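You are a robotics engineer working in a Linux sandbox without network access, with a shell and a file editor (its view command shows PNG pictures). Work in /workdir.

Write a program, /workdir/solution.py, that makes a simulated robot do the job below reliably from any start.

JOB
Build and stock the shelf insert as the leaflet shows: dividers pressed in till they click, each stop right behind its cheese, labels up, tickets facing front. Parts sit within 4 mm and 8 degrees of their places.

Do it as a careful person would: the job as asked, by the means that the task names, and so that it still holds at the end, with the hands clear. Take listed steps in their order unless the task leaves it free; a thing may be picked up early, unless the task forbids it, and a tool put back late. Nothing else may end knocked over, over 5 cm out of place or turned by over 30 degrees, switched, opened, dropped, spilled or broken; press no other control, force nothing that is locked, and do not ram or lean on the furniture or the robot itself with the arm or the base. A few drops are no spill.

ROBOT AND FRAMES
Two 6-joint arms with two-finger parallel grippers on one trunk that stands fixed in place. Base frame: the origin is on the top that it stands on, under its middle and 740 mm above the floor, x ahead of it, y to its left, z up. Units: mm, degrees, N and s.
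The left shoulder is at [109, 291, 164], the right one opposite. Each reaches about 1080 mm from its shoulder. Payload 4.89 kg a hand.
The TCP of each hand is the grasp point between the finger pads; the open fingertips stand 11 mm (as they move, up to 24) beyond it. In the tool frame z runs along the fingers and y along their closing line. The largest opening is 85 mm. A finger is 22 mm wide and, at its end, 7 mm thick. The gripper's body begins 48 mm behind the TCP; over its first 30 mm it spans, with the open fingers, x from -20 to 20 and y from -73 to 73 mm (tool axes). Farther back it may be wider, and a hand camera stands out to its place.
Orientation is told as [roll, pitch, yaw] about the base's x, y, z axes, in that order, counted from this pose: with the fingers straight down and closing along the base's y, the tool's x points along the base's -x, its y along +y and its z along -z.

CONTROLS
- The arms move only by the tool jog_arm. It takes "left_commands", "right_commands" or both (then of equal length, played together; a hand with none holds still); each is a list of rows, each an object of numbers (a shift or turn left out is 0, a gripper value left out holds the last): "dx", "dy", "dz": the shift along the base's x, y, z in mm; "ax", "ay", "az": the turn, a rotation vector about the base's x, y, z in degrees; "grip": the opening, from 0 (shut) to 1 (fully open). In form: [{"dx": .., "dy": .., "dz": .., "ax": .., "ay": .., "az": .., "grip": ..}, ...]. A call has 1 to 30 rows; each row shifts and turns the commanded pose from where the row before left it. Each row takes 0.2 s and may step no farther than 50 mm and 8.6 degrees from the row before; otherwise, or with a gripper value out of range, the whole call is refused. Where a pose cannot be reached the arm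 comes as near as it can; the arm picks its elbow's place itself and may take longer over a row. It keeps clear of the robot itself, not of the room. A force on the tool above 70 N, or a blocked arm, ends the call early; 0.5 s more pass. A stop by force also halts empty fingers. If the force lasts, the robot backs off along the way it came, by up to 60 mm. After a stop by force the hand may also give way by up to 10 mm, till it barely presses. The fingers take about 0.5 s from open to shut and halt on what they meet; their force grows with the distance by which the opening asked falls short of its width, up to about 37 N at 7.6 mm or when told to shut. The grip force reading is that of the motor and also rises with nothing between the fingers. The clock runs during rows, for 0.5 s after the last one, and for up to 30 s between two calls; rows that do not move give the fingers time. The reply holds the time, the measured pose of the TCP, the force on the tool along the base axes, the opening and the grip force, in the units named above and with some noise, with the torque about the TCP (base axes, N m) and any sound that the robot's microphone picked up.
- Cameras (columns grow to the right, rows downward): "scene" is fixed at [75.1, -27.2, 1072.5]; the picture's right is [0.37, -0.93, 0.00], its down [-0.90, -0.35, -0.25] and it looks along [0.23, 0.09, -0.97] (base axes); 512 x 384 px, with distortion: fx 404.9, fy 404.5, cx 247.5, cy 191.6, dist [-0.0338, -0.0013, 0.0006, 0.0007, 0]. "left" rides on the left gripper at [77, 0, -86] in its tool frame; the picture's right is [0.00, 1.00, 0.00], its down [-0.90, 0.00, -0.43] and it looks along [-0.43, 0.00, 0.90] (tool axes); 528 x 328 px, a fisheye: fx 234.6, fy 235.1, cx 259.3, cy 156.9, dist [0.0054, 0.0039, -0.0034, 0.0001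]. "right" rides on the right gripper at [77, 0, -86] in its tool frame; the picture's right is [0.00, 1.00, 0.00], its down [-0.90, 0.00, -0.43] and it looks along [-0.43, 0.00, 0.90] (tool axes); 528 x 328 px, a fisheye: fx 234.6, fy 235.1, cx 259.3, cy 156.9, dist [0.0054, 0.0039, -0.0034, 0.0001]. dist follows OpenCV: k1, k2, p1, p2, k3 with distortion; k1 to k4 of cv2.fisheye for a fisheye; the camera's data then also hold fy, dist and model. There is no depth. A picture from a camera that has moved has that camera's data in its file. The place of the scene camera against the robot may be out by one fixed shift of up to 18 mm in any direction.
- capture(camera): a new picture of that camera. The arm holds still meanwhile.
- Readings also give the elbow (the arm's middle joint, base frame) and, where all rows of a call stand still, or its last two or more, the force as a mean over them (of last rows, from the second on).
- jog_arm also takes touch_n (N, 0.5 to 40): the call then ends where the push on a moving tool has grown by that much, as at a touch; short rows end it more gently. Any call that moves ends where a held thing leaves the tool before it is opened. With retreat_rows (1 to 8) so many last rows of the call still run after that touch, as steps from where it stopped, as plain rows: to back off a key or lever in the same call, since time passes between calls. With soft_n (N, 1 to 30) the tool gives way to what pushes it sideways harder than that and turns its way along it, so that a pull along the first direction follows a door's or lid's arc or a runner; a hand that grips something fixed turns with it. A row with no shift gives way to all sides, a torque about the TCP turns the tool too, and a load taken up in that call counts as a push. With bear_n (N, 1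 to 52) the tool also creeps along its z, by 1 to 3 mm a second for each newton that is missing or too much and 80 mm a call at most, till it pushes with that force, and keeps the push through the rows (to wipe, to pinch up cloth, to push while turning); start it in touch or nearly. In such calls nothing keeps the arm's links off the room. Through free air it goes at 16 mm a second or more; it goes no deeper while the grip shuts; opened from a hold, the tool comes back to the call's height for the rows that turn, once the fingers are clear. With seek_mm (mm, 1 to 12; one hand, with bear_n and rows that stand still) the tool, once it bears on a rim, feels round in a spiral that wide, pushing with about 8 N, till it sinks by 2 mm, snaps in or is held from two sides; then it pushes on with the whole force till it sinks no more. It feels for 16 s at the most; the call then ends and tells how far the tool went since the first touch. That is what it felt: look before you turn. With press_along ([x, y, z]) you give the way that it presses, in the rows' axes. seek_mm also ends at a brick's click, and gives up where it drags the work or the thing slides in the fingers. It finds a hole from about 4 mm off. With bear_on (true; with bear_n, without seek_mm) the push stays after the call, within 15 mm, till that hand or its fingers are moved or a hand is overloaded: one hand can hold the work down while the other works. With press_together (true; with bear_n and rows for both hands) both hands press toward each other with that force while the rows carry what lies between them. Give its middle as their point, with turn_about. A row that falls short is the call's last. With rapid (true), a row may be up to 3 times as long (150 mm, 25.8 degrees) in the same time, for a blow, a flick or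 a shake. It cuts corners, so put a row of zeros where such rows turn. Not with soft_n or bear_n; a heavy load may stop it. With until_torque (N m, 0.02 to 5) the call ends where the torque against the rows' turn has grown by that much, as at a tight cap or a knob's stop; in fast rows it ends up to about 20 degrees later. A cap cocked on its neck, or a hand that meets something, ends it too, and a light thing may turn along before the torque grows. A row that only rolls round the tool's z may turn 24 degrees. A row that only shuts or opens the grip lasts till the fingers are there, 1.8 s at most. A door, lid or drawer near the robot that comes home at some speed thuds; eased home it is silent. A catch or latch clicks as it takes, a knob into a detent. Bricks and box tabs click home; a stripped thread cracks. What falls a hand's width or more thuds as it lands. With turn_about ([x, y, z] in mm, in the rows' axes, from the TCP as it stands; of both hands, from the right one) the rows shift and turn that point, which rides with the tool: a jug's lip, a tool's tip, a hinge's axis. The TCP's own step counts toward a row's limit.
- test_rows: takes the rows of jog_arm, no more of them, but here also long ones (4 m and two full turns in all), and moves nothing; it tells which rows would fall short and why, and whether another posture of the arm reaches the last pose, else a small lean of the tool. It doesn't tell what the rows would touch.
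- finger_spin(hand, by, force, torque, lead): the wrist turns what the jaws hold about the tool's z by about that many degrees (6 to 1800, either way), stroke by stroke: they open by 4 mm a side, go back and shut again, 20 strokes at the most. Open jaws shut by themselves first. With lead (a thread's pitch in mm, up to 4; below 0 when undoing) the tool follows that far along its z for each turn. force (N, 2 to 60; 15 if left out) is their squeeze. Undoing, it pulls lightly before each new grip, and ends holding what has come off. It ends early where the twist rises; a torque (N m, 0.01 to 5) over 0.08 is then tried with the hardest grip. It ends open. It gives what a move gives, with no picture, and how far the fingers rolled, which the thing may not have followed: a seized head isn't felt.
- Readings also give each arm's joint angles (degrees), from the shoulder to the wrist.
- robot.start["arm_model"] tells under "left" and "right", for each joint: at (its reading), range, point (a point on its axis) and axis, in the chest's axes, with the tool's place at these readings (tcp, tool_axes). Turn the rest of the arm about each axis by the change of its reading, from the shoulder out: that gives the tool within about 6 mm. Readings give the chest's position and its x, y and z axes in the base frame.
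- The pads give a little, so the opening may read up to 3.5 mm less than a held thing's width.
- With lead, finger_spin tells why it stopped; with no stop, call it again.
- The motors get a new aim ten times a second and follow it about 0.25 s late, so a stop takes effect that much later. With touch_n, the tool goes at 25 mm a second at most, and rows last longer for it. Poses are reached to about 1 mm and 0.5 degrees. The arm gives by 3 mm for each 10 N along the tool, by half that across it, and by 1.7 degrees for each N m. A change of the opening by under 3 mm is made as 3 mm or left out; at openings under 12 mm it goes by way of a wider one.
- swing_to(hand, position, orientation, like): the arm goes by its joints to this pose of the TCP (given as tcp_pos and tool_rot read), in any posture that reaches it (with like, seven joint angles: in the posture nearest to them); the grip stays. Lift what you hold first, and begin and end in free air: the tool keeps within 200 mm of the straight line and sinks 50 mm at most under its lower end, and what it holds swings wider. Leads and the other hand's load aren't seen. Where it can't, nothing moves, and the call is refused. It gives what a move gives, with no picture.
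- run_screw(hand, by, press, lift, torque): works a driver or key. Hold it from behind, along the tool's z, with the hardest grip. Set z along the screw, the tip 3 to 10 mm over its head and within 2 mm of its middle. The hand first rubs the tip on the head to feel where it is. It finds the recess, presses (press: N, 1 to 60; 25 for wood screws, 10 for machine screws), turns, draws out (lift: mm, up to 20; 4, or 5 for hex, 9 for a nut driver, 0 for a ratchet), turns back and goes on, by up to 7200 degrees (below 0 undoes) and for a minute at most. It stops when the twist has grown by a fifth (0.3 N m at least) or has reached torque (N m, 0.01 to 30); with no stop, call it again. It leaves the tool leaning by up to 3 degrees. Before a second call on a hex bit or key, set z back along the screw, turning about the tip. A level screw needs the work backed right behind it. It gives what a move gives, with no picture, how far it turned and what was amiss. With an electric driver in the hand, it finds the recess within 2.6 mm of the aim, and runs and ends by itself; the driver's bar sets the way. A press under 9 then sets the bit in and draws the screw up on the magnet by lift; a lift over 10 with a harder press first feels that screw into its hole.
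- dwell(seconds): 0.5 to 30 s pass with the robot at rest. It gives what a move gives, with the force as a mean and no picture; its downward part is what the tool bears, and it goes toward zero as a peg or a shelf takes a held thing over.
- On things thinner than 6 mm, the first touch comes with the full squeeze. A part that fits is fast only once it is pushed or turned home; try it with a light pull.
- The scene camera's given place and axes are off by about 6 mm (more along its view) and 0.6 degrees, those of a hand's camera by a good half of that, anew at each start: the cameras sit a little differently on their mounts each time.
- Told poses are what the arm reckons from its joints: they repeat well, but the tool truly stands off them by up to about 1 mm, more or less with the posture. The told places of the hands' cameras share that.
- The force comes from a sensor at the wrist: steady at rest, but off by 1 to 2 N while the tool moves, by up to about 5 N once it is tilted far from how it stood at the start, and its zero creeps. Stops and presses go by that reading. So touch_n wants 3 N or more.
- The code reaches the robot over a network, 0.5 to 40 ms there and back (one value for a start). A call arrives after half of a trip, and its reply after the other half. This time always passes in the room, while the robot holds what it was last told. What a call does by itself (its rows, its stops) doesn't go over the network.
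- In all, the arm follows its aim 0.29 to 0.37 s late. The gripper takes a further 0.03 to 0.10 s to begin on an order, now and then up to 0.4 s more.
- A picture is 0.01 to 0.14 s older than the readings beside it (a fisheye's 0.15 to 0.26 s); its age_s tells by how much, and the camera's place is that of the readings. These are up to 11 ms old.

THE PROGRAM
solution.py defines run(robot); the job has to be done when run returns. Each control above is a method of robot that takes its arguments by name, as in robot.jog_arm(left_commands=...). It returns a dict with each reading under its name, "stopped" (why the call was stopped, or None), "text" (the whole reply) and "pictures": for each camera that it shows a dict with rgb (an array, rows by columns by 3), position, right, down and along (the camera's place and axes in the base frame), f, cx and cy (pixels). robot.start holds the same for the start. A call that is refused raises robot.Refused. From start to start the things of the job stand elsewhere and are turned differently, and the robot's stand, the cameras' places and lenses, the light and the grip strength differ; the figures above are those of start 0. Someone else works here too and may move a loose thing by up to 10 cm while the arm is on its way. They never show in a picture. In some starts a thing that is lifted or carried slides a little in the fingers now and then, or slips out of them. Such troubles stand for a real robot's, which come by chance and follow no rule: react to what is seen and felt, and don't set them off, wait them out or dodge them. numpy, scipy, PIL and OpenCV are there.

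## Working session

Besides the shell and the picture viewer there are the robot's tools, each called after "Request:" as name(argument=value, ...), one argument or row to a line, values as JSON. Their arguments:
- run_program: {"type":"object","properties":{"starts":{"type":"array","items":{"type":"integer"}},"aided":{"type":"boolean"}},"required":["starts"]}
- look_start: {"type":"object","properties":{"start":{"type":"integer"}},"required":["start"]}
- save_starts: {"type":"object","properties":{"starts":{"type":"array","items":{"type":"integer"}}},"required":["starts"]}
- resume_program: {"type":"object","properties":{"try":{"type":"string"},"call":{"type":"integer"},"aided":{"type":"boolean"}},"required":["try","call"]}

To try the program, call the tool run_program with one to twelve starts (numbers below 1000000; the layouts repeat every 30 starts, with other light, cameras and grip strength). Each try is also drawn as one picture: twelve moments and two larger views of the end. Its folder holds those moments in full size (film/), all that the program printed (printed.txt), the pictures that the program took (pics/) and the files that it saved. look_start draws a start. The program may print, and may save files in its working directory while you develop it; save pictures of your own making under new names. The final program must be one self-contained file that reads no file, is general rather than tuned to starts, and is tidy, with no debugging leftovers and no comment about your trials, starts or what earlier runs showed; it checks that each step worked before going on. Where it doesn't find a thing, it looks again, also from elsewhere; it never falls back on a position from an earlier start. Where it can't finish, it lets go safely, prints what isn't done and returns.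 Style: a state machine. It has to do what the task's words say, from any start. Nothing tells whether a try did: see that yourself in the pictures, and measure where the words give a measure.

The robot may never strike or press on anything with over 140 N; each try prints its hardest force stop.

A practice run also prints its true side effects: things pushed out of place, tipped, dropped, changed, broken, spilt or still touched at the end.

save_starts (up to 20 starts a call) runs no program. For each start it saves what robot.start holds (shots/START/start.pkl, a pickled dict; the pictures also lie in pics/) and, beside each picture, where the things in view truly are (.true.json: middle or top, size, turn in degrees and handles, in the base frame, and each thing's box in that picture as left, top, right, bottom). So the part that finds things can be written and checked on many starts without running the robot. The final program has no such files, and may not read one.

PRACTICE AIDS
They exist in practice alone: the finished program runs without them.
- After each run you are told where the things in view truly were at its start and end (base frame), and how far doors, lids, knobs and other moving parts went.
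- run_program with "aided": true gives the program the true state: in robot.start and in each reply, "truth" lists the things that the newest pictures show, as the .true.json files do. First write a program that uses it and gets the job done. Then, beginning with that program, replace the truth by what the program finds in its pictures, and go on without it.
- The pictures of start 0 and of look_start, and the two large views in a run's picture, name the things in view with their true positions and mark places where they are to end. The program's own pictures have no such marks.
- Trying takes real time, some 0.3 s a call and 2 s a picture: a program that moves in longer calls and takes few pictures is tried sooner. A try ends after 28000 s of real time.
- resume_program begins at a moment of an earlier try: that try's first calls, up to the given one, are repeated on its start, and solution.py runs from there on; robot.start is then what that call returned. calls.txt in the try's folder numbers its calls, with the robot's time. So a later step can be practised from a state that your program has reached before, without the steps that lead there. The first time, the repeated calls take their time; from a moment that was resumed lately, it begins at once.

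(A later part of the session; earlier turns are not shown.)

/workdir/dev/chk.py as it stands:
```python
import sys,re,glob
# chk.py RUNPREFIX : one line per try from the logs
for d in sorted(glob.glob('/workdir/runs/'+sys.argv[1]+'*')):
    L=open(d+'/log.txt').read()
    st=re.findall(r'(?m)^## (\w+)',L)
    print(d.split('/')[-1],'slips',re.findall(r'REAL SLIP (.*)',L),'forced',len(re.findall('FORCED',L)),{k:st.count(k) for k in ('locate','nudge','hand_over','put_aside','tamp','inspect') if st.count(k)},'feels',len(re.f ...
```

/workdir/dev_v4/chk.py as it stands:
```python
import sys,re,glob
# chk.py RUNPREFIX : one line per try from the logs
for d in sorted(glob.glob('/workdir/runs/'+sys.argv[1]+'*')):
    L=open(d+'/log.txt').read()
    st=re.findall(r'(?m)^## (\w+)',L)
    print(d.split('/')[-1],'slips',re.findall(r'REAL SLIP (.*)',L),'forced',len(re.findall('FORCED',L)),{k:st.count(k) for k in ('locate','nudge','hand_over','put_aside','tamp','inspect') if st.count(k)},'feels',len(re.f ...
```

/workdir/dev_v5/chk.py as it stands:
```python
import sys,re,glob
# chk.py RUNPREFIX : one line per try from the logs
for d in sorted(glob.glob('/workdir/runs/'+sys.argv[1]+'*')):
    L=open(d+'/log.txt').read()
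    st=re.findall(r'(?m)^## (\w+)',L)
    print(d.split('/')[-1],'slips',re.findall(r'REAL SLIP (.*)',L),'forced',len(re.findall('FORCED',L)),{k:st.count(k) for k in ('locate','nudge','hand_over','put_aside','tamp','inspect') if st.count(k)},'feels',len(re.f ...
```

```bash
cd /workdir; sed -n 305,538p dev/job.py
```

```text
            cheese.target = pose((LIP_BACK + stop_x - 3) / 2, y, DECK_TOP)
        self.parts[-3:] = lanes[0], lanes[2], lanes[1]
        self.left.obstacles = self.right.obstacles = [MAST, *self.leaflet.placed()]
        self.use(self.other)
        return State.CHOOSE

    # ----- the states: putting a part in

    def on_choose(self):
        """Picks a part that is lost, else one that is in the way, else the first that is not in yet."""
        lost = [part for part in self.parts if part.pose is None]
        self.part = next(iter(lost + self.in_the_way + [part for part in self.parts if not self.done(part)]), None)
        if self.part is None:
            return State.INSPECT
        if lost:
            return self.lose(self.deck.pose.origin)
        return State.TAMP if self.part.carrier is self.deck and not self.in_the_way else State.APPROACH

    def done(self, part):
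        return part.carrier is self.deck and (part in self.fast or not isinstance(part, Divider))

    def crowded(self):
        """Whether a cheese in the next lane leaves room for no more than the fingertips."""
        return self.part in self.cheeses and any(
            c.carrier is self.deck and abs(c.target.origin[1] - self.part.target.origin[1]) < 70 for c in self.cheeses)

    def has_failed(self, arm, hand):
        return any(arm is other and np.linalg.norm(hand.origin - former.origin) < 4
                   and np.linalg.norm(rotvec(hand.axes @ former.axes.T)) < 8 for other, former in self.misses)

    def clear_grasps(self, arm, place, steps):
        """The grasps by which an arm can take the part from a place without touching anything; the easiest first."""
        part = self.part

        def effort(grasp):
            hands = [at @ grasp.hand for at in (place, self.deck.pose @ part.target)[:2 - bool(steps)]]
            return grasp.cost + hands[0].tilt / 15 + sum(abs(arm.polar(hand)[3]) for hand in hands) / 150

        too_deep = 11 if steps == 0 and self.crowded() else np.inf
        grasps = [g for g in part.grasps(steps) if (place @ g.hand).tilt < STEEPEST and part.depth(g.hand) < too_deep]
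        for grasp in sorted(grasps, key=effort):
            hand = place @ grasp.hand
            if (arm.within(hand) and not self.has_failed(arm, hand)
                    and self.clearance(hand @ pose(z=2), grasp.opening) > 1
                    and self.clearance(hand @ pose(z=HOVER), grasp.opening) > 6):
                yield grasp

    def can_fetch(self, hand):
        return self.can_go(hand @ pose(z=HOVER), hand @ pose(z=-5), hand.shifted(90 * UP))

    def plan(self):
        """Chooses the arm and the grasp with the fewest steps to follow."""
        place = self.part.pose
        for steps, arm in itertools.product(range(4), self.arms_for(place.origin)):
            for grasp in self.clear_grasps(arm, place, steps):
                self.use(arm)
                if self.can_fetch(place @ grasp.hand):
                    log("plan", self.part.name, arm.side, P(place @ grasp.hand), "steps", steps, "cost", grasp.cost, "width", grasp.width, P(grasp.hand))
                    return grasp
        return None

    def on_approach(self):
        """Hovers over the part and looks whether it still is where it was."""
        part, whole = self.part, self.part.carrier or self.part
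        self.count_try()
        self.rise()
        self.grasp = self.plan()
        if self.grasp is None:
            return State.NUDGE
        if not self.go(part.pose @ self.grasp.hand @ pose(z=HOVER), self.grasp.opening):
            self.misses.append((self.arm, part.pose @ self.grasp.hand))
            return State.APPROACH
        for height in (HOVER, 36):
            before = part.pose
            self.arm.move(before @ self.grasp.hand @ pose(z=height), touch_n=10)
            if not (self.refit(whole, [self.arm.look()]) or (whole is part and part.confirmed)):
                if whole is part:
                    return self.lose(before.origin)
                self.find(whole)
                return State.APPROACH
            if np.linalg.norm(part.pose.origin - before.origin) > 8:
                return State.APPROACH
            if whole is part and isinstance(part, Plate) and abs(before.axes[2, 1]) < 0.9:
                part.put(before)
        return State.GRASP

    def on_grasp(self):
        """Closes the fingers on the part and lifts it."""
        part, arm, grasp = self.part, self.arm, self.grasp
        hand, racked = part.pose @ grasp.hand, part.carrier is not None
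        arm.move(hand @ pose(z=33), hand, touch_n=8)
        self.trail = [part.pose.at(*part.middle)]
        if np.linalg.norm(arm.pose.origin - hand.origin) > 4 or not self.take(arm, grasp):
            self.misses.append((arm, hand))
            arm.move(hand @ pose(z=40))
            return State.APPROACH if racked and self.tries[part] < 3 else self.lose(*self.trail)
        self.fast.discard(part)
        self.second_go = False
        only_aside = part in self.in_the_way
        self.in_the_way = [other for other in self.in_the_way if other is not part]
        arm.move(arm.aim.shifted(15 * (part.pose.axes[:, 2] if grasp.steps == 0 else UP)))
        self.rise()
        if not self.holding():
            return self.dropped()
        if only_aside or grasp.steps > isinstance(part, Plate):
            return State.PUT_ASIDE
        return State.HAND_OVER if grasp.steps else State.CARRY

    def on_carry(self):
        """Brings the part over its place, and looks at the deck and at how the part sits in the fingers."""
        part, arm = self.part, self.arm
        self.count_try()
        self.rise()
        if not isinstance(part, (Divider, Ticket)):
            part.put(min((part.local, part.local @ pose(yaw=180)),
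                         key=lambda held: abs(arm.polar(self.deck.pose @ part.target @ ~held)[3])), arm)
        arrived = self.go(self.hand_for(self.deck.pose @ part.target @ pose(z=60 if isinstance(part, Plate) else 75)))
        if not self.holding():
            return self.dropped()
        if not arrived:
            return State.PUT_ASIDE
        view = arm.look()
        if not self.refit(self.deck, [view]):
            self.find(self.deck)
            return State.CARRY
        held = part.as_held(view, self.scene(part))
        log("hold", P(~part.pose @ held), 1, 1)
        part.put(~arm.pose @ held, arm)
        return State.SET_DOWN if isinstance(part, Cheese) else State.INSERT

    def try_again(self):
        """After a part would not go in: looks once more the first time, and takes the part anew the second."""
        self.second_go = not self.second_go
        return State.CARRY if self.second_go else State.PUT_ASIDE

    def stand_on_deck(self):
        """Sets the held plate on the deck beside its slot, to level it and learn how far it reaches down."""
        part, long = self.part, isinstance(self.part, Divider)
        place = self.deck.pose @ pose(7, 5 * long, SLOT_DEPTH) @ part.target
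        foot = self.feel(place, 26, -10)
        if long:
            self.arm.press(15)
            foot = self.feel(place, foot + 3, -12)
        part.put(part.local @ pose(z=-foot), self.arm)

    def on_insert(self):
        """Lowers a plate into its slot, trying round about if it lands on the rim."""
        part, arm = self.part, self.arm
        slot, rim, arm.clicks = self.deck.pose @ part.target, SLOT_DEPTH, 0
        for attempt, (x, y) in enumerate(SLOT_PECKS):
            if attempt == 1:
                self.stand_on_deck()
            height = self.feel(slot @ pose(x, y), rim + (4 if attempt else 22))
            if not self.holding():
                return self.dropped()
            if height < rim - ENTRY or arm.clicks:
                return State.PRESS if isinstance(part, Divider) else State.CHECK
            rim = max(height, SLOT_DEPTH) if attempt else SLOT_DEPTH
        return self.try_again()

    def press_home(self, forces):
        """Presses harder and harder till the divider clicks."""
        for force in forces:
            if not self.arm.clicks:
                self.arm.press(force)
        log("pressed", self.arm.clicks, P(~(self.deck.pose @ self.part.target) @ self.part.pose))
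        if self.arm.clicks:
            self.fast.add(self.part)

    def on_press(self):
        """Presses the held divider home; one that gives no click is tamped later."""
        self.press_home((15, 26))
        return State.CHECK

    def on_tamp(self):
        """Presses on the top edge of a divider that stands in its slot but has not clicked."""
        part = self.part
        self.count_try()
        self.rise()
        self.use(self.arms_for(part.pose.origin)[0])
        top = part.pose @ pose(z=part.size[2] + finger_reach(0))
        hand = min((top @ pose(yaw=yaw) for yaw in (90, -90)), key=lambda h: abs(self.arm.polar(h)[3]))
        self.go(hand @ pose(z=HOVER), 0)
        if not self.refit(self.deck, [self.arm.look()]):
            self.find(self.deck)
        if np.linalg.norm((part.pose.origin - top.origin)[:2]) > 4:
            return State.TAMP
        self.arm.clicks = 0
        self.arm.move(hand @ pose(z=20), hand @ pose(z=-4), touch_n=5)
        self.press_home((15, 30, 48))
        if self.arm.clicks or self.arm.pose.origin[2] < top.origin[2] + 1:
            self.fast.add(part)
            return State.CHECK
        part.put(part.pose.shifted(self.arm.pose.origin - top.origin))
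        self.arm.move(hand @ pose(z=40))
        return State.APPROACH

    def on_set_down(self):
        """Lowers a cheese between lip and stop, trying round about if it lands on either."""
        part, height = self.part, 65.0
        place = self.deck.pose @ part.target @ pose(min(part.releases, 2))  # A repeat keeps farther from the lip.
        lowest = part.depth(~part.local) - 3 if self.crowded() else -2
        for x, y in LANE_PECKS:
            height = self.feel(place @ pose(x, y), height + 4, lowest)
            if not self.holding():
                return self.dropped()
            if height < max(lowest + 2, 5):
                break
        return self.try_again() if height > 16 else State.CHECK

    def on_check(self):
        """Lets the part go, and looks at it from both sides."""
        part, arm = self.part, self.arm
        arm.grip(part.size[1] + (4 if isinstance(part, Cheese) else 10))
        part.put(part.target, self.deck)
        part.releases += 1
        arm.move(arm.aim @ pose(z=35))
        self.rise()
        across = wrap(arm.polar(arm.aim)[3] + 90, 180)
        views = self.tour(self.arm.viewpoints(part.pose.origin, 130, (across, across - np.copysign(160, across))))
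        self.refit(self.deck, views)
        return State.CHOOSE if self.verify(part, part.pose, views) else self.lose(part.pose.origin)

    def on_inspect(self):
        """Looks the whole insert over from three sides, and goes back to a part that is not in its place."""
        self.inspections += 1
        self.use(self.arms_for(self.deck.pose.origin)[0])
        self.rise(170)
        views = self.tour(self.arm.viewpoints(self.deck.pose.origin, 170, back=0))
        if not self.refit(self.deck, views):
            self.find(self.deck)
        loose = [part for part in self.parts if part not in self.fast]
        self.part = next((part for part in loose if not self.verify(part, part.pose, views)), None)
        if self.part is None:
```

```bash
cd /workdir; cat dev/arm.py; cat dev/build.py; cat dev/debug.py
```

```text
# ------------------------------------------------------------------ moving

ROW_SHIFT, ROW_TURN, ROWS_PER_CALL, AIM_GRAIN = 45.0, 8.0, 30, 0.45
WRIST_OFFSET, WRIST_RANGE, INNERMOST = 133.0, 166.0, 230.0
STILL = {"dz": 0.0}
SURVEY_MIDDLE, SURVEY_HEIGHT = -100.0, 350.0
SURVEYS = ([(380, y, 90) for y in (200, 30, -140, -310)],
           [(330, -320, 0), (430, -150, 0), (300, 40, -60), (380, 200, 0)])
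SWEPT = outline([*hand_boxes(MAX_OPENING), box(0, 0, 130, 55, -75, 0, None)], 20.0)


class Arm:
    """One arm. Its poses have z up the fingers and y along their closing line."""

    def __init__(self, robot, side):
        self.robot, self.side, self.sign = robot, side, 1 if side == "left" else -1
        self.base = vec(*robot.start["arm_model"][side]["point"][0][:2], 0)
        self.camera, self.reply = Camera(), robot.start
        self.camera.meter(robot.start["pictures"][side])
        self.aim, self.clicks, self.obstacles = self.pose, 0, [MAST]

    def reading(self, name):
        return self.reply[f"{self.side}_{name}"]

    @property
    def pose(self):
        return Pose(vec(*self.reading("tcp_pos")), turn(*self.reading("tool_rot")[::-1]))

    @property
    def opening(self):
        return float(self.reading("width"))

    def heading(self, angle, radius):
        """The hand's yaw with the wrist in mid range."""
        return angle + self.sign * np.degrees(np.arcsin(min(1.0, WRIST_OFFSET / radius)))

    def polar(self, hand):
        """A pose as angle, radius and height about the arm's base, wrist angle and lean."""
        offset = hand.origin - self.base
        angle, radius = wrap(bearing(offset) - self.sign * 20) + self.sign * 20, np.hypot(*offset[:2])
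        wrist = wrap(hand.yaw - self.heading(angle, radius))
        return vec(angle, radius, offset[2], wrist, *rotvec(turn(-hand.yaw) @ hand.axes))

    def unpolar(self, angle, radius, z, wrist=0.0, *lean):
        return Pose(self.base + turn(angle) @ vec(radius, 0, z),
                    turn(self.heading(angle, radius) + wrist) @ spin(lean or np.zeros(3)))

    def viewpoints(self, point, height, yaws=(-110, 0, 110), back=30.0):
        """Hand poses from which the camera sees a point from several sides."""
        above = Pose(vec(*point[:2], height), EYE)
        heading = self.heading(*self.polar(above)[:2])
        return [above @ pose(yaw=heading + yaw) @ pose(-back) for yaw in yaws]

    def surveys(self):
        """Two rounds of hand poses, each of which shows the whole table."""
        return [[pose(x, SURVEY_MIDDLE - self.sign * y, SURVEY_HEIGHT, -self.sign * yaw) for x, y, yaw in survey]
                for survey in SURVEYS]

    def arc(self, goal, pull, step=0.9):
        """Poses along a way round the arm's base, bowed inwards by `pull`, that never winds the wrist past its ends."""
        a, b = self.polar(self.aim), self.polar(goal)
        length = np.linalg.norm([np.radians(b[0] - a[0]) * max(a[1], b[1]), *(b - a)[1:3]]) + 2 * pull
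        angle = np.linalg.norm([b[0] + b[3] - a[0] - a[3], *(b - a)[4:]])
        shares = np.linspace(0, 1, int(max(length / ROW_SHIFT, angle / ROW_TURN) / step) + 2)[1:]
        path = a + np.outer(shares, b - a)
        path[:, 1] -= np.clip(path[:, 1] - INNERMOST, 0, pull * np.sin(np.pi * shares))
        return [self.unpolar(*point) for point in path]

    def way(self, goal, step=0.9):
        """The least bowed arc on which the hand and any load keep off the obstacles."""
        def merit(pull):
            points = np.vstack([hand.origin + SWEPT @ hand.axes.T for hand in self.arc(goal, pull)])
            return min(distance(points, self.obstacles).min(), 30) - pull / 20

        return self.arc(goal, max((0, 50, 100, 150, 220), key=merit), step)

    def rows(self, poses, longest=ROW_SHIFT, widest=ROW_TURN):
        rows = []
        for start, goal in zip([self.aim, *poses], poses):
            twist = np.r_[goal.origin - start.origin, rotvec(goal.axes @ start.axes.T)]
            count = int(max(np.linalg.norm(twist[:3]) / longest, np.linalg.norm(twist[3:]) / widest)) + 1
            rows += [dict(zip(("dx", "dy", "dz", "ax", "ay", "az"), (twist / count).tolist())) for _ in range(count)]
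        return rows

    def within(self, hand):
        """A rough test of reach that needs no question to the robot."""
        wrist = hand.at(0, 0, 250) - self.base
        return 180 < np.hypot(*wrist[:2]) < 900 and abs(self.polar(hand)[3]) < WRIST_RANGE

    def can_travel(self, goal, *further):
        if not self.within(goal):
            return False
        rows = self.rows(self.way(goal, step=3.0) + list(further), 4000.0, 170.0)
        return "fall short" not in self.robot.test_rows(**{f"{self.side}_commands": rows})["text"]

    def jog(self, rows, **options):
        self.reply = self.robot.jog_arm(**{f"{self.side}_commands": rows}, **options)
        self.clicks += "snap" in self.reply["text"]
        return self.reply["stopped"]

    def move(self, *poses, opening=None, step=ROW_SHIFT, **options):
        """Goes straight from pose to pose; tells whether the hand got there."""
        rows = self.rows(poses, step) + [STILL] * 2
        if opening is not None:
            rows[0]["grip"] = float(np.clip(opening / MAX_OPENING, 0, 1))
        stopped = any(self.jog(rows[i:i + ROWS_PER_CALL], **options) for i in range(0, len(rows), ROWS_PER_CALL))
        miss = self.pose.origin - poses[-1].origin
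        arrived = not stopped and np.linalg.norm(miss) < 4
        self.aim = poses[-1].shifted(miss - np.clip(miss, -AIM_GRAIN, AIM_GRAIN)) if arrived else self.pose
        return arrived

    def travel(self, goal, opening=None):
        return self.move(*self.way(goal), opening=opening)

    def unpark(self):
        return self.travel(self.unpolar(-self.sign * 10, 420, 350))

    def park(self):
        """Swings up and round to the side, out of the other arm's way."""
        angle, radius, _, wrist = self.polar(self.aim)[:4]
        for goal in ((angle, min(radius, 480), 330, wrist), (self.sign * 10, 420, 350), (self.sign * 140, 520, 330)):
            self.travel(self.unpolar(*goal), MAX_OPENING)

    def press(self, force):
        self.jog([STILL] * 4, bear_n=force)
        self.aim = self.pose

    def grip(self, opening):
        self.jog([{"grip": float(np.clip(opening / MAX_OPENING, 0, 1))}, STILL, STILL])

    def look(self):
        picture = self.robot.capture(camera=self.side)["pictures"][self.side]
        self.camera.meter(picture)
        return View(picture, self.camera, moved(gripper_boxes(self.opening), self.pose))
import sys,re
# build.py [debug] [drop=P] : dev build with logs (and forced test drops), or the clean final file
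args=sys.argv[1:]
s=''.join(open('/workdir/dev/'+f+'.py').read() for f in ('vision','parts','arm','job'))
if 'debug' in args:
    s+=open('/workdir/dev/debug.py').read()
    for a in args:
        if '=' in a: s+='\n_OPT[%r]=%s'%tuple(a.split('=',1))
else:
    s=re.sub(r'(?m)^ *log\(.*\n','',s)
open('/workdir/solution.py','w').write(s+('' if s.endswith('\n') else '\n'))


# ---- development only
import pickle as _pk, time as _tm, re as _re
np.set_printoptions(precision=2, suppress=True, linewidth=200)
_LOG = open('log.txt', 'w'); _VIEWS = []; _CASES = []; _OPT = {}; _D = dict(count=None, job=None, rng=None, done=Counter())
def log(*a): print(*a, file=_LOG, flush=True)
def P(p): return 'None' if p is None else '[%.1f %.1f %.1f|%.1f %.1f %.1f]' % (*p.origin, *Rotation.from_matrix(p.axes).as_euler('ZYX', degrees=True))
_jog = Arm.jog
def _jog2(self, rows, **o):
    job = _D['job']
    if _D['count'] is not None and job.part.carrier is self and not o and len(rows) <= 30:
        for i, row in enumerate(rows[:-2]):
            _D['count'] -= np.linalg.norm([row.get(k, 0) for k in ('dx', 'dy', 'dz')])
            if _D['count'] < 0:
                w = job.grasp.width; rows = [dict(r) for r in rows[:i + 3]] + [dict(STILL), dict(STILL), dict(STILL)]
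                if _D['rng'].random() < _OPT.get('tumble', 0) and self.aim.origin[2] > 90:
                    t = _D['rng'].normal(size=3); t = t / np.linalg.norm(t) * 7.5
                    rows = rows[:i + 1] + [dict(zip(('ax', 'ay', 'az'), t.tolist()), dz=4.0) for _ in range(5)] + [dict(STILL) for _ in range(3)] + [dict(zip(('ax', 'ay', 'az'), (-t).tolist()), dz=4.0) for _ in range(5)] + [dict(STILL)] * 2
                    i += 5
                rows = rows[:30]; rows[i]['grip'] = min(1, (w + 25) / 85); rows[-2] = dict(rows[-2], grip=max(0, w - 8) / 85)
                _D['count'] = None; log('FORCED DROP', job.part.name)
                _jog(self, rows); _jog(self, [STILL] * 3); return 'dropped'
    r = _jog(self, rows, **o); t = self.reply['text']
    extra = [l for l in t.split('\n') if not l.startswith(('left_', 'right_', 't:', 'chest', 'left joints', 'right joints', 'truth')) and l.strip()]
    log('   jog', self.side[0], len(rows), o or '', P(self.pose), 'w', self.opening, self.reading('grasp_force'), 'F', self.reading('wrist_force'), 't', self.reply['t'], ' / '.join(extra)[:330])
    if 'left the tool' in t: log('REAL SLIP', job.part.name)
    return r
Arm.jog = _jog2
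_look = Arm.look
def _look2(self):
    v = _look(self); log('   look', len(_VIEWS), self.side[0]); v.index = len(_VIEWS)
    p = dict(v.picture); p['rgb'] = cv2.imencode('.png', np.ascontiguousarray(p['rgb']))[1] if _OPT.get('png') else cv2.imencode('.jpg', np.ascontiguousarray(p['rgb']), [1, 98, cv2.IMWRITE_JPEG_SAMPLING_FACTOR, cv2.IMWRITE_JPEG_SAMPLING_FACTOR_444])[1]
    _VIEWS.append(dict(pic=p, hand=self.side, pose=tuple(self.pose), opening=self.opening, cam=self.camera)); return v
Arm.look = _look2
def _flat(scene): return [(tuple(b.pose), b.half, b.colour) for b in scene]
_locate = locate
def locate(part, views, scene, area, hints):
    m, b = _locate(part, views, scene, area, hints)
    _CASES.append(dict(kind='close', name=part.name, views=[v.index for v in views], scene=_flat(scene), area=area, hints=[tuple(h) for h in hints], pose=tuple(m.pose), share=m.share, borne=b)); log('case', len(_CASES) - 1, [v.index for v in views])
    return m, b
_tg = tumbled_guesses
def tumbled_guesses(part, evidence, area, **k):
    g = _tg(part, evidence, area, **k)
    if area[1][0] - area[0][0] > 130:
        _CASES.append(dict(kind='wide', name=part.name, views=[e.view.index for e in evidence], scene=_flat(_D['job'].scene() + _D['job'].bases), area=area, pose=tuple(g[0])))
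    return g
_take = Job.take
def _take2(self, arm, grasp):
    ok = _take(self, arm, grasp); log('take', ok, arm.opening)
    p = _OPT.get('drop', {}).get(type(self.part).__name__[0], 0)
    _D['count'] = None
    if ok and grasp.steps == 0 and not _D['done'][self.part]:
        _D['done'][self.part] += 1
        if _D['rng'].random() < p:
            _D['count'] = _D['rng'].uniform(10, 110 + np.linalg.norm(self.part.pose.origin - (self.deck.pose @ self.part.target).origin))
    return ok
Job.take = _take2
def _wrap(name):
    f = getattr(Job, name)
    def g(self):
        if _D['job'] is None: _D['job'] = self; _D['rng'] = np.random.default_rng([int(self.left.robot.start['pictures']['scene']['rgb'].sum()), _OPT.get('seed', 0)])
        if name in ('on_insert', 'on_set_down', 'on_locate'): _D['count'] = None
        log('##', name[3:], self.part.name if self.part else '', 'cpu %.0f' % _tm.process_time())
        if not _OPT.get('drop'): return f(self)
        try: return f(self)
        except Stuck as e:
            if self.part not in self.parts or self.part.carrier is self.arm: raise
            log('GIVEN UP', e); print('GIVEN UP', e); self.parts.remove(self.part); self.rise(200); return State.CHOOSE
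    setattr(Job, name, g)
for _n in [n for n in dir(Job) if n.startswith('on_')]: _wrap(_n)
_run = run
def _burn(robot):
    def hit(pics):
        for side, gain in _OPT['burn'].items():
            if side in pics: pics[side]['rgb'] = np.uint8(np.clip(pics[side]['rgb'] * gain[side], 0, 255))
    gain = {}
    for side, level in _OPT['burn'].items(): gain[side] = level / np.percentile(robot.start['pictures'][side]['rgb'][:218, 105:422].max(2), 60)
    _OPT['burn'] = {side: gain for side in gain}
    hit(robot.start['pictures']); capture = robot.capture
    class Burnt:
        def __getattr__(self, name): return getattr(robot, name)
        def capture(self, camera):
            reply = capture(camera=camera); hit(reply['pictures']); return reply
    return Burnt()
def run(robot):
    if 'burn' in _OPT:
        if _OPT['burn'] == 'any':
            h = int(robot.start['pictures']['scene']['rgb'].sum()); _OPT['burn'] = {('left', 'right', 'right')[h % 3]: (260, 310, 360)[h // 3 % 3]}
        log('burn', _OPT['burn']); robot = _burn(robot)
    try: _run(robot)
    finally:
        for v in _VIEWS: c = v.pop('cam'); v['mount'] = c.mount; v['wood'] = c.wood
        _pk.dump(_VIEWS, open('views.pkl', 'wb')); _pk.dump(_CASES, open('cases.pkl', 'wb'))
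```

```bash
cd /workdir; python3 dev/build.py debug "burn={'right':350}" && python3 -c "import ast;ast.parse(open('solution.py').read())" && tail -3 solution.py
```

```text
        _pk.dump(_VIEWS, open('views.pkl', 'wb')); _pk.dump(_CASES, open('cases.pkl', 'wb'))

_OPT['burn']={'right':350}
```

Request:
run_program(
  starts=[116,120,131],
)

```text
start 116: the program ran to its end; ended at 1255 s after 744 calls; force stops 0; side effects: none; picture: runs/029_start116/film.png
truly, at the start (base frame, mm): lane stop middle [532.0, 137.0, 40.0], turned -95.0 degrees; colby ticket middle [475.0, 74.0, 27.0], turned -95.0 degrees; colby block middle [492.0, -164.0, 30.0], turned 151.0 degrees; lane stop middle [527.0, 69.0, 40.0], turned -95.0 degrees; havarti ticket middle [469.0, 6.0, 27.0], turned -95.0 degrees; havarti block middle [438.0, -326.0, 30.0], turned -156.0 degrees; lane stop middle [521.0, 2.0, 40.0], turned -95.0 degrees; pesto jack ticket middle [480.0, 141.0, 27.0], turned -95.0 degrees; pesto jack block middle [178.0, -474.0, 30.0], turned 54.0 degrees; lane divider middle [228.0, 142.0, 29.0], turned -75.0 degrees; lane divider middle [237.0, 105.0, 29.0], turned -75.0 degrees; lane divider middle [247.0, 69.0, 29.0], turned -75.0 degrees; lane divider middle [257.0, 32.0, 29.0], turned -75.0 degrees; shelf insert leaflet middle [674.0, -221.0, 133.0], turned -87.0 degrees; tag rack middle [501.0, 72.0, 9.0], turned -95.0 degrees; shelf deck middle [344.0, -140.0, 13.0], turned -90.0 degrees
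truly, at the end (base frame, mm): lane stop middle [373.0, -84.0, 41.0], turned -86.0 degrees; colby ticket middle [270.0, -90.0, 28.0], turned -86.0 degrees; colby block middle [331.0, -87.0, 48.0], turned -176.0 degrees; lane stop middle [402.0, -146.0, 41.0], turned -86.0 degrees; havarti ticket middle [274.0, -154.0, 28.0], turned -87.0 degrees; havarti block middle [348.0, -149.0, 48.0], turned -176.0 degrees; lane stop middle [356.0, -213.0, 41.0], turned -86.0 degrees; pesto jack ticket middle [278.0, -217.0, 28.0], turned -87.0 degrees; pesto jack block middle [327.0, -215.0, 48.0], turned 3.0 degrees; lane divider middle [353.0, -53.0, 30.0], turned -87.0 degrees; lane divider middle [357.0, -116.0, 30.0], turned -86.0 degrees; lane divider middle [361.0, -180.0, 30.0], turned -86.0 degrees; lane divider middle [365.0, -244.0, 30.0], turned -87.0 degrees; shelf deck middle [348.0, -149.0, 13.0], turned -86.0 degrees; divider rack middle [243.0, 86.0, 8.0], turned -75.0 degrees; shelf insert leaflet middle [674.0, -221.0, 133.0], turned -87.0 degrees
solution.py:1345: UserWarning: Gimbal lock detected. Setting third angle to zero since it is not possible to uniquely determine all angles.
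  self.grasp = self.plan()
The shelf insert is built and stocked.

start 120: the program ran to its end; ended at 798 s after 500 calls; force stops 0; side effects: none; picture: runs/029_start120/film.png
truly, at the start (base frame, mm): lane stop middle [410.0, 297.0, 40.0], turned -73.0 degrees; colby ticket middle [380.0, 217.0, 27.0], turned -73.0 degrees; colby block middle [259.0, -302.0, 30.0], turned 56.0 degrees; lane stop middle [429.0, 232.0, 40.0], turned -73.0 degrees; havarti ticket middle [399.0, 151.0, 27.0], turned -73.0 degrees; havarti block middle [456.0, -190.0, 30.0], turned 78.0 degrees; lane stop middle [449.0, 166.0, 40.0], turned -73.0 degrees; pesto jack ticket middle [360.0, 282.0, 27.0], turned -73.0 degrees; pesto jack block middle [190.0, -453.0, 30.0], turned 88.0 degrees; lane divider middle [209.0, 219.0, 29.0], turned -76.0 degrees; lane divider middle [218.0, 182.0, 29.0], turned -76.0 degrees; lane divider middle [227.0, 145.0, 29.0], turned -76.0 degrees; lane divider middle [236.0, 108.0, 29.0], turned -76.0 degrees; shelf insert leaflet middle [632.0, -154.0, 133.0], turned -91.0 degrees
truly, at the end (base frame, mm): lane stop middle [323.0, -26.0, 41.0], turned -90.0 degrees; colby ticket middle [220.0, -27.0, 28.0], turned -90.0 degrees; colby block middle [281.0, -26.0, 48.0], turned 0.0 degrees; lane stop middle [348.0, -91.0, 41.0], turned -90.0 degrees; havarti ticket middle [220.0, -90.0, 28.0], turned -90.0 degrees; havarti block middle [295.0, -91.0, 48.0], turned 0.0 degrees; lane stop middle [298.0, -154.0, 41.0], turned -90.0 degrees; pesto jack ticket middle [221.0, -155.0, 28.0], turned -90.0 degrees; pesto jack block middle [271.0, -154.0, 48.0], turned 179.0 degrees; lane divider middle [305.0, 6.0, 30.0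], turned -90.0 degrees; lane divider middle [305.0, -58.0, 30.0], turned -90.0 degrees; lane divider middle [305.0, -122.0, 30.0], turned -90.0 degrees; lane divider middle [305.0, -186.0, 30.0], turned -90.0 degrees; shelf deck middle [294.0, -90.0, 13.0], turned -90.0 degrees; divider rack middle [223.0, 164.0, 8.0], turned -76.0 degrees; shelf insert leaflet middle [632.0, -154.0, 133.0], turned -91.0 degrees
The shelf insert is built and stocked.

start 131: the program ran to its end; ended at 737 s after 456 calls; force stops 0; side effects: none; picture: runs/029_start131/film.png
truly, at the start (base frame, mm): lane stop middle [535.0, 213.0, 40.0], turned -96.0 degrees; colby ticket middle [476.0, 151.0, 27.0], turned -96.0 degrees; lane stop middle [528.0, 145.0, 40.0], turned -96.0 degrees; havarti ticket middle [468.0, 84.0, 27.0], turned -96.0 degrees; havarti block middle [451.0, -352.0, 30.0], turned -155.0 degrees; lane stop middle [520.0, 78.0, 40.0], turned -96.0 degrees; pesto jack ticket middle [484.0, 219.0, 27.0], turned -96.0 degrees; pesto jack block middle [303.0, -378.0, 30.0], turned -61.0 degrees; lane divider middle [297.0, 176.0, 29.0], turned -88.0 degrees; lane divider middle [298.0, 138.0, 29.0], turned -88.0 degrees; lane divider middle [299.0, 100.0, 29.0], turned -88.0 degrees; lane divider middle [301.0, 62.0, 29.0], turned -88.0 degrees; shelf insert leaflet middle [648.0, -243.0, 133.0], turned -93.0 degrees; tag rack middle [502.0, 148.0, 9.0], turned -96.0 degrees; shelf deck middle [344.0, -140.0, 13.0], turned -90.0 degrees
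truly, at the end (base frame, mm): lane stop middle [373.0, -77.0, 41.0], turned -90.0 degrees; colby ticket middle [270.0, -77.0, 28.0], turned -90.0 degrees; colby block middle [331.0, -77.0, 48.0], turned 0.0 degrees; lane stop middle [398.0, -141.0, 41.0], turned -90.0 degrees; havarti ticket middle [269.0, -141.0, 28.0], turned -90.0 degrees; havarti block middle [344.0, -142.0, 48.0], turned -180.0 degrees; lane stop middle [348.0, -205.0, 41.0], turned -90.0 degrees; pesto jack ticket middle [270.0, -205.0, 28.0], turned -90.0 degrees; pesto jack block middle [319.0, -207.0, 48.0], turned 0.0 degrees; lane divider middle [355.0, -45.0, 30.0], turned -90.0 degrees; lane divider middle [355.0, -109.0, 30.0], turned -90.0 degrees; lane divider middle [355.0, -173.0, 30.0], turned -90.0 degrees; lane divider middle [356.0, -237.0, 30.0], turned -90.0 degrees; shelf deck middle [344.0, -141.0, 13.0], turned -90.0 degrees; shelf insert leaflet middle [648.0, -243.0, 133.0], turned -93.0 degrees; divider rack middle [299.0, 118.0, 8.0], turned -88.0 degrees
The shelf insert is built and stocked.
```

```bash
cd /workdir; python3 dev/chk.py 029; python3 dev/lg.py 029_start116 '##|SLIP|located|plan|aside|drag|push' 7000
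```

```text
029_start116 slips ['divider', 'pesto ticket', 'pesto ticket'] forced 0 {'locate': 9, 'nudge': 1, 'hand_over': 1, 'put_aside': 1, 'inspect': 1} feels 14 cpu 130 | tting third angle to zero since it is not possible to uniquely determine all angles. /   self.grasp = self.plan() / The shelf insert is built and stocked.
029_start120 slips [] forced 0 {'locate': 1, 'put_aside': 1, 'inspect': 1} feels 14 cpu 57 | The shelf insert is built and stocked.
029_start131 slips [] forced 0 {'locate': 1, 'put_aside': 1, 'inspect': 1} feels 20 cpu 55 | The shelf insert is built and stocked.
0 divider: plan L [257 32 52|15] s0 w3.8 hold [0 0] at -0 pressed 1 ver [0 0 0|0 0 1] 0.84 229
1 divider: plan L [247 68 52|15] s0 w3.8 REAL SLIP 
   LOCATE guess [247 68 142] ver [0 1 0|0 0 1] 0.94 580
2 divider: plan L [248 68 52|15] s0 w3.8 hold [0 -1] at -0 pressed 1 ver [0 0 0] 0.86 226
3 divider: plan L [238 105 52|15] s0 w3.8 hold [1 -1] at -0 pressed 1 ver [0 0 0] 0.86 228
4 divider: plan L [228 141 52|15] s0 w3.8 hold [0 -1] at 1 pressed 1 ver [0 0 0|0 0 1] 0.88 224
5 stop: plan L [521 2 73|-95] s0 w6.0 hold [0 0] at -0 ver [0 0 0|0 -1] 0.72 170
6 stop: plan L [527 70 73|-95] s0 w6.0 hold [0 0] at -0 ver [0 0 -1|0 -1] 0.86 172
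7 stop: plan L [532 137 73|-95] s0 w6.0 hold [0 0] at -0 ver [0 -1 -1|1 -1 -1] 0.75 173
8 pesto ticket: plan L [480 141 52|-95] s0 w3.0 REAL SLIP 
   LOCATE guess [270 -205 142] ver [0 4 6|0 1 3] 0.23 417 #0 loc [281 -204 32|-90 0 -107] 0.87 471 c0.96 m0.197
9 pesto ticket: 
   NUDGE drag [301 -204 54|-105] [-37 10 0] 
   LOCATE guess [264 -194 26] ver [-4 -6 -3|5 -2 -8] 0.34 371 #1 loc [263 -199 20|-90 0 -71] 0.85 467 c0.96 m0.135
10 pesto ticket: plan L [265 -199 39|0 -19] s1 w50.0 take False 62.7 
   LOCATE guess [282 -199 26] ver [-4 -6 -4|4 -1 -10] 0.35 361 #2 loc [265 -202 20|-90 0 -70] 0.87 521 c0.96 m0.136
11 pesto ticket: plan L [267 -202 39|0 -20] s1 w50.0 REAL SLIP take False 61.9 
   LOCATE guess [284 -202 27] ver [1 -1 0|1 -2 -3] 0.29 385 #3 loc [263 -214 20|-90 1 -74] 0.87 522 c0.96 m0.133
12 pesto ticket: plan L [266 -214 39|-1 -16 1] s1 w50.0 take False 61.9 
   LOCATE guess [283 -214 26] ver [-2 0 4|3 1 1] 0.31 403 #4 loc [264 -211 20|-90 1 -74] 0.86 523 c0.96 m0.137
13 pesto ticket: plan L [267 -211 39|179 16 -1] s1 w50.0 take False 61.9 
   LOCATE guess [284 -211 26] ver [-4 4 2|0 -2 6] 0.3 396 #5 loc [266 -213 20|-88 1 -74] 0.87 526 c0.96 m0.132
14 pesto ticket: plan L [281 -213 42|2 -16 1] s1 w50.0 
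   HAND_OVER pass passed [0 -1 1] 0.91 167 hold [0 0] at 0 ver [0 -1 0|-1 0 -1] 0.74 91
15 havarti ticket: plan L [467 6 52|-95] s0 w3.0 hold [0 0] at 0 ver [1 2 1|-1 -1 2] 0.65 85
16 colby ticket: plan L [473 73 52|-95] s0 w3.0 hold [0 0] at 0 ver [1 0 1|0 -1 1] 0.92 87
17 pesto: plan L [188 -462 57|-126 -30] s1 w53.0 
   LOCATE guess [178 -474 30] #6 loc [179 -473 0|54] 0.94 623 c0.95 m0.594
18 pesto: plan R [192 -482 46|-36 45] s1 w46.0 
   PUT_ASIDE aside [430 -480 0|54] [442 -489 46|-36 45] at 4 
   LOCATE guess [429 -480 34] #7 loc [431 -480 0|53] 0.9 796 c0.94 m0.493
19 pesto: plan R [431 -480 61|53] s0 w53.0 hold [0 0] at 0 ver [0 -1 0] 0.74 420
20 colby: plan L [494 -164 61|-29] s0 w53.0 hold [0 0] at -0 ver [0 0 0|0 -1 1] 0.84 498
21 havarti: plan L [437 -326 70|24] s0 w53.0 hold [0 0] at 2 ver [0 0 0] 0.85 441
```

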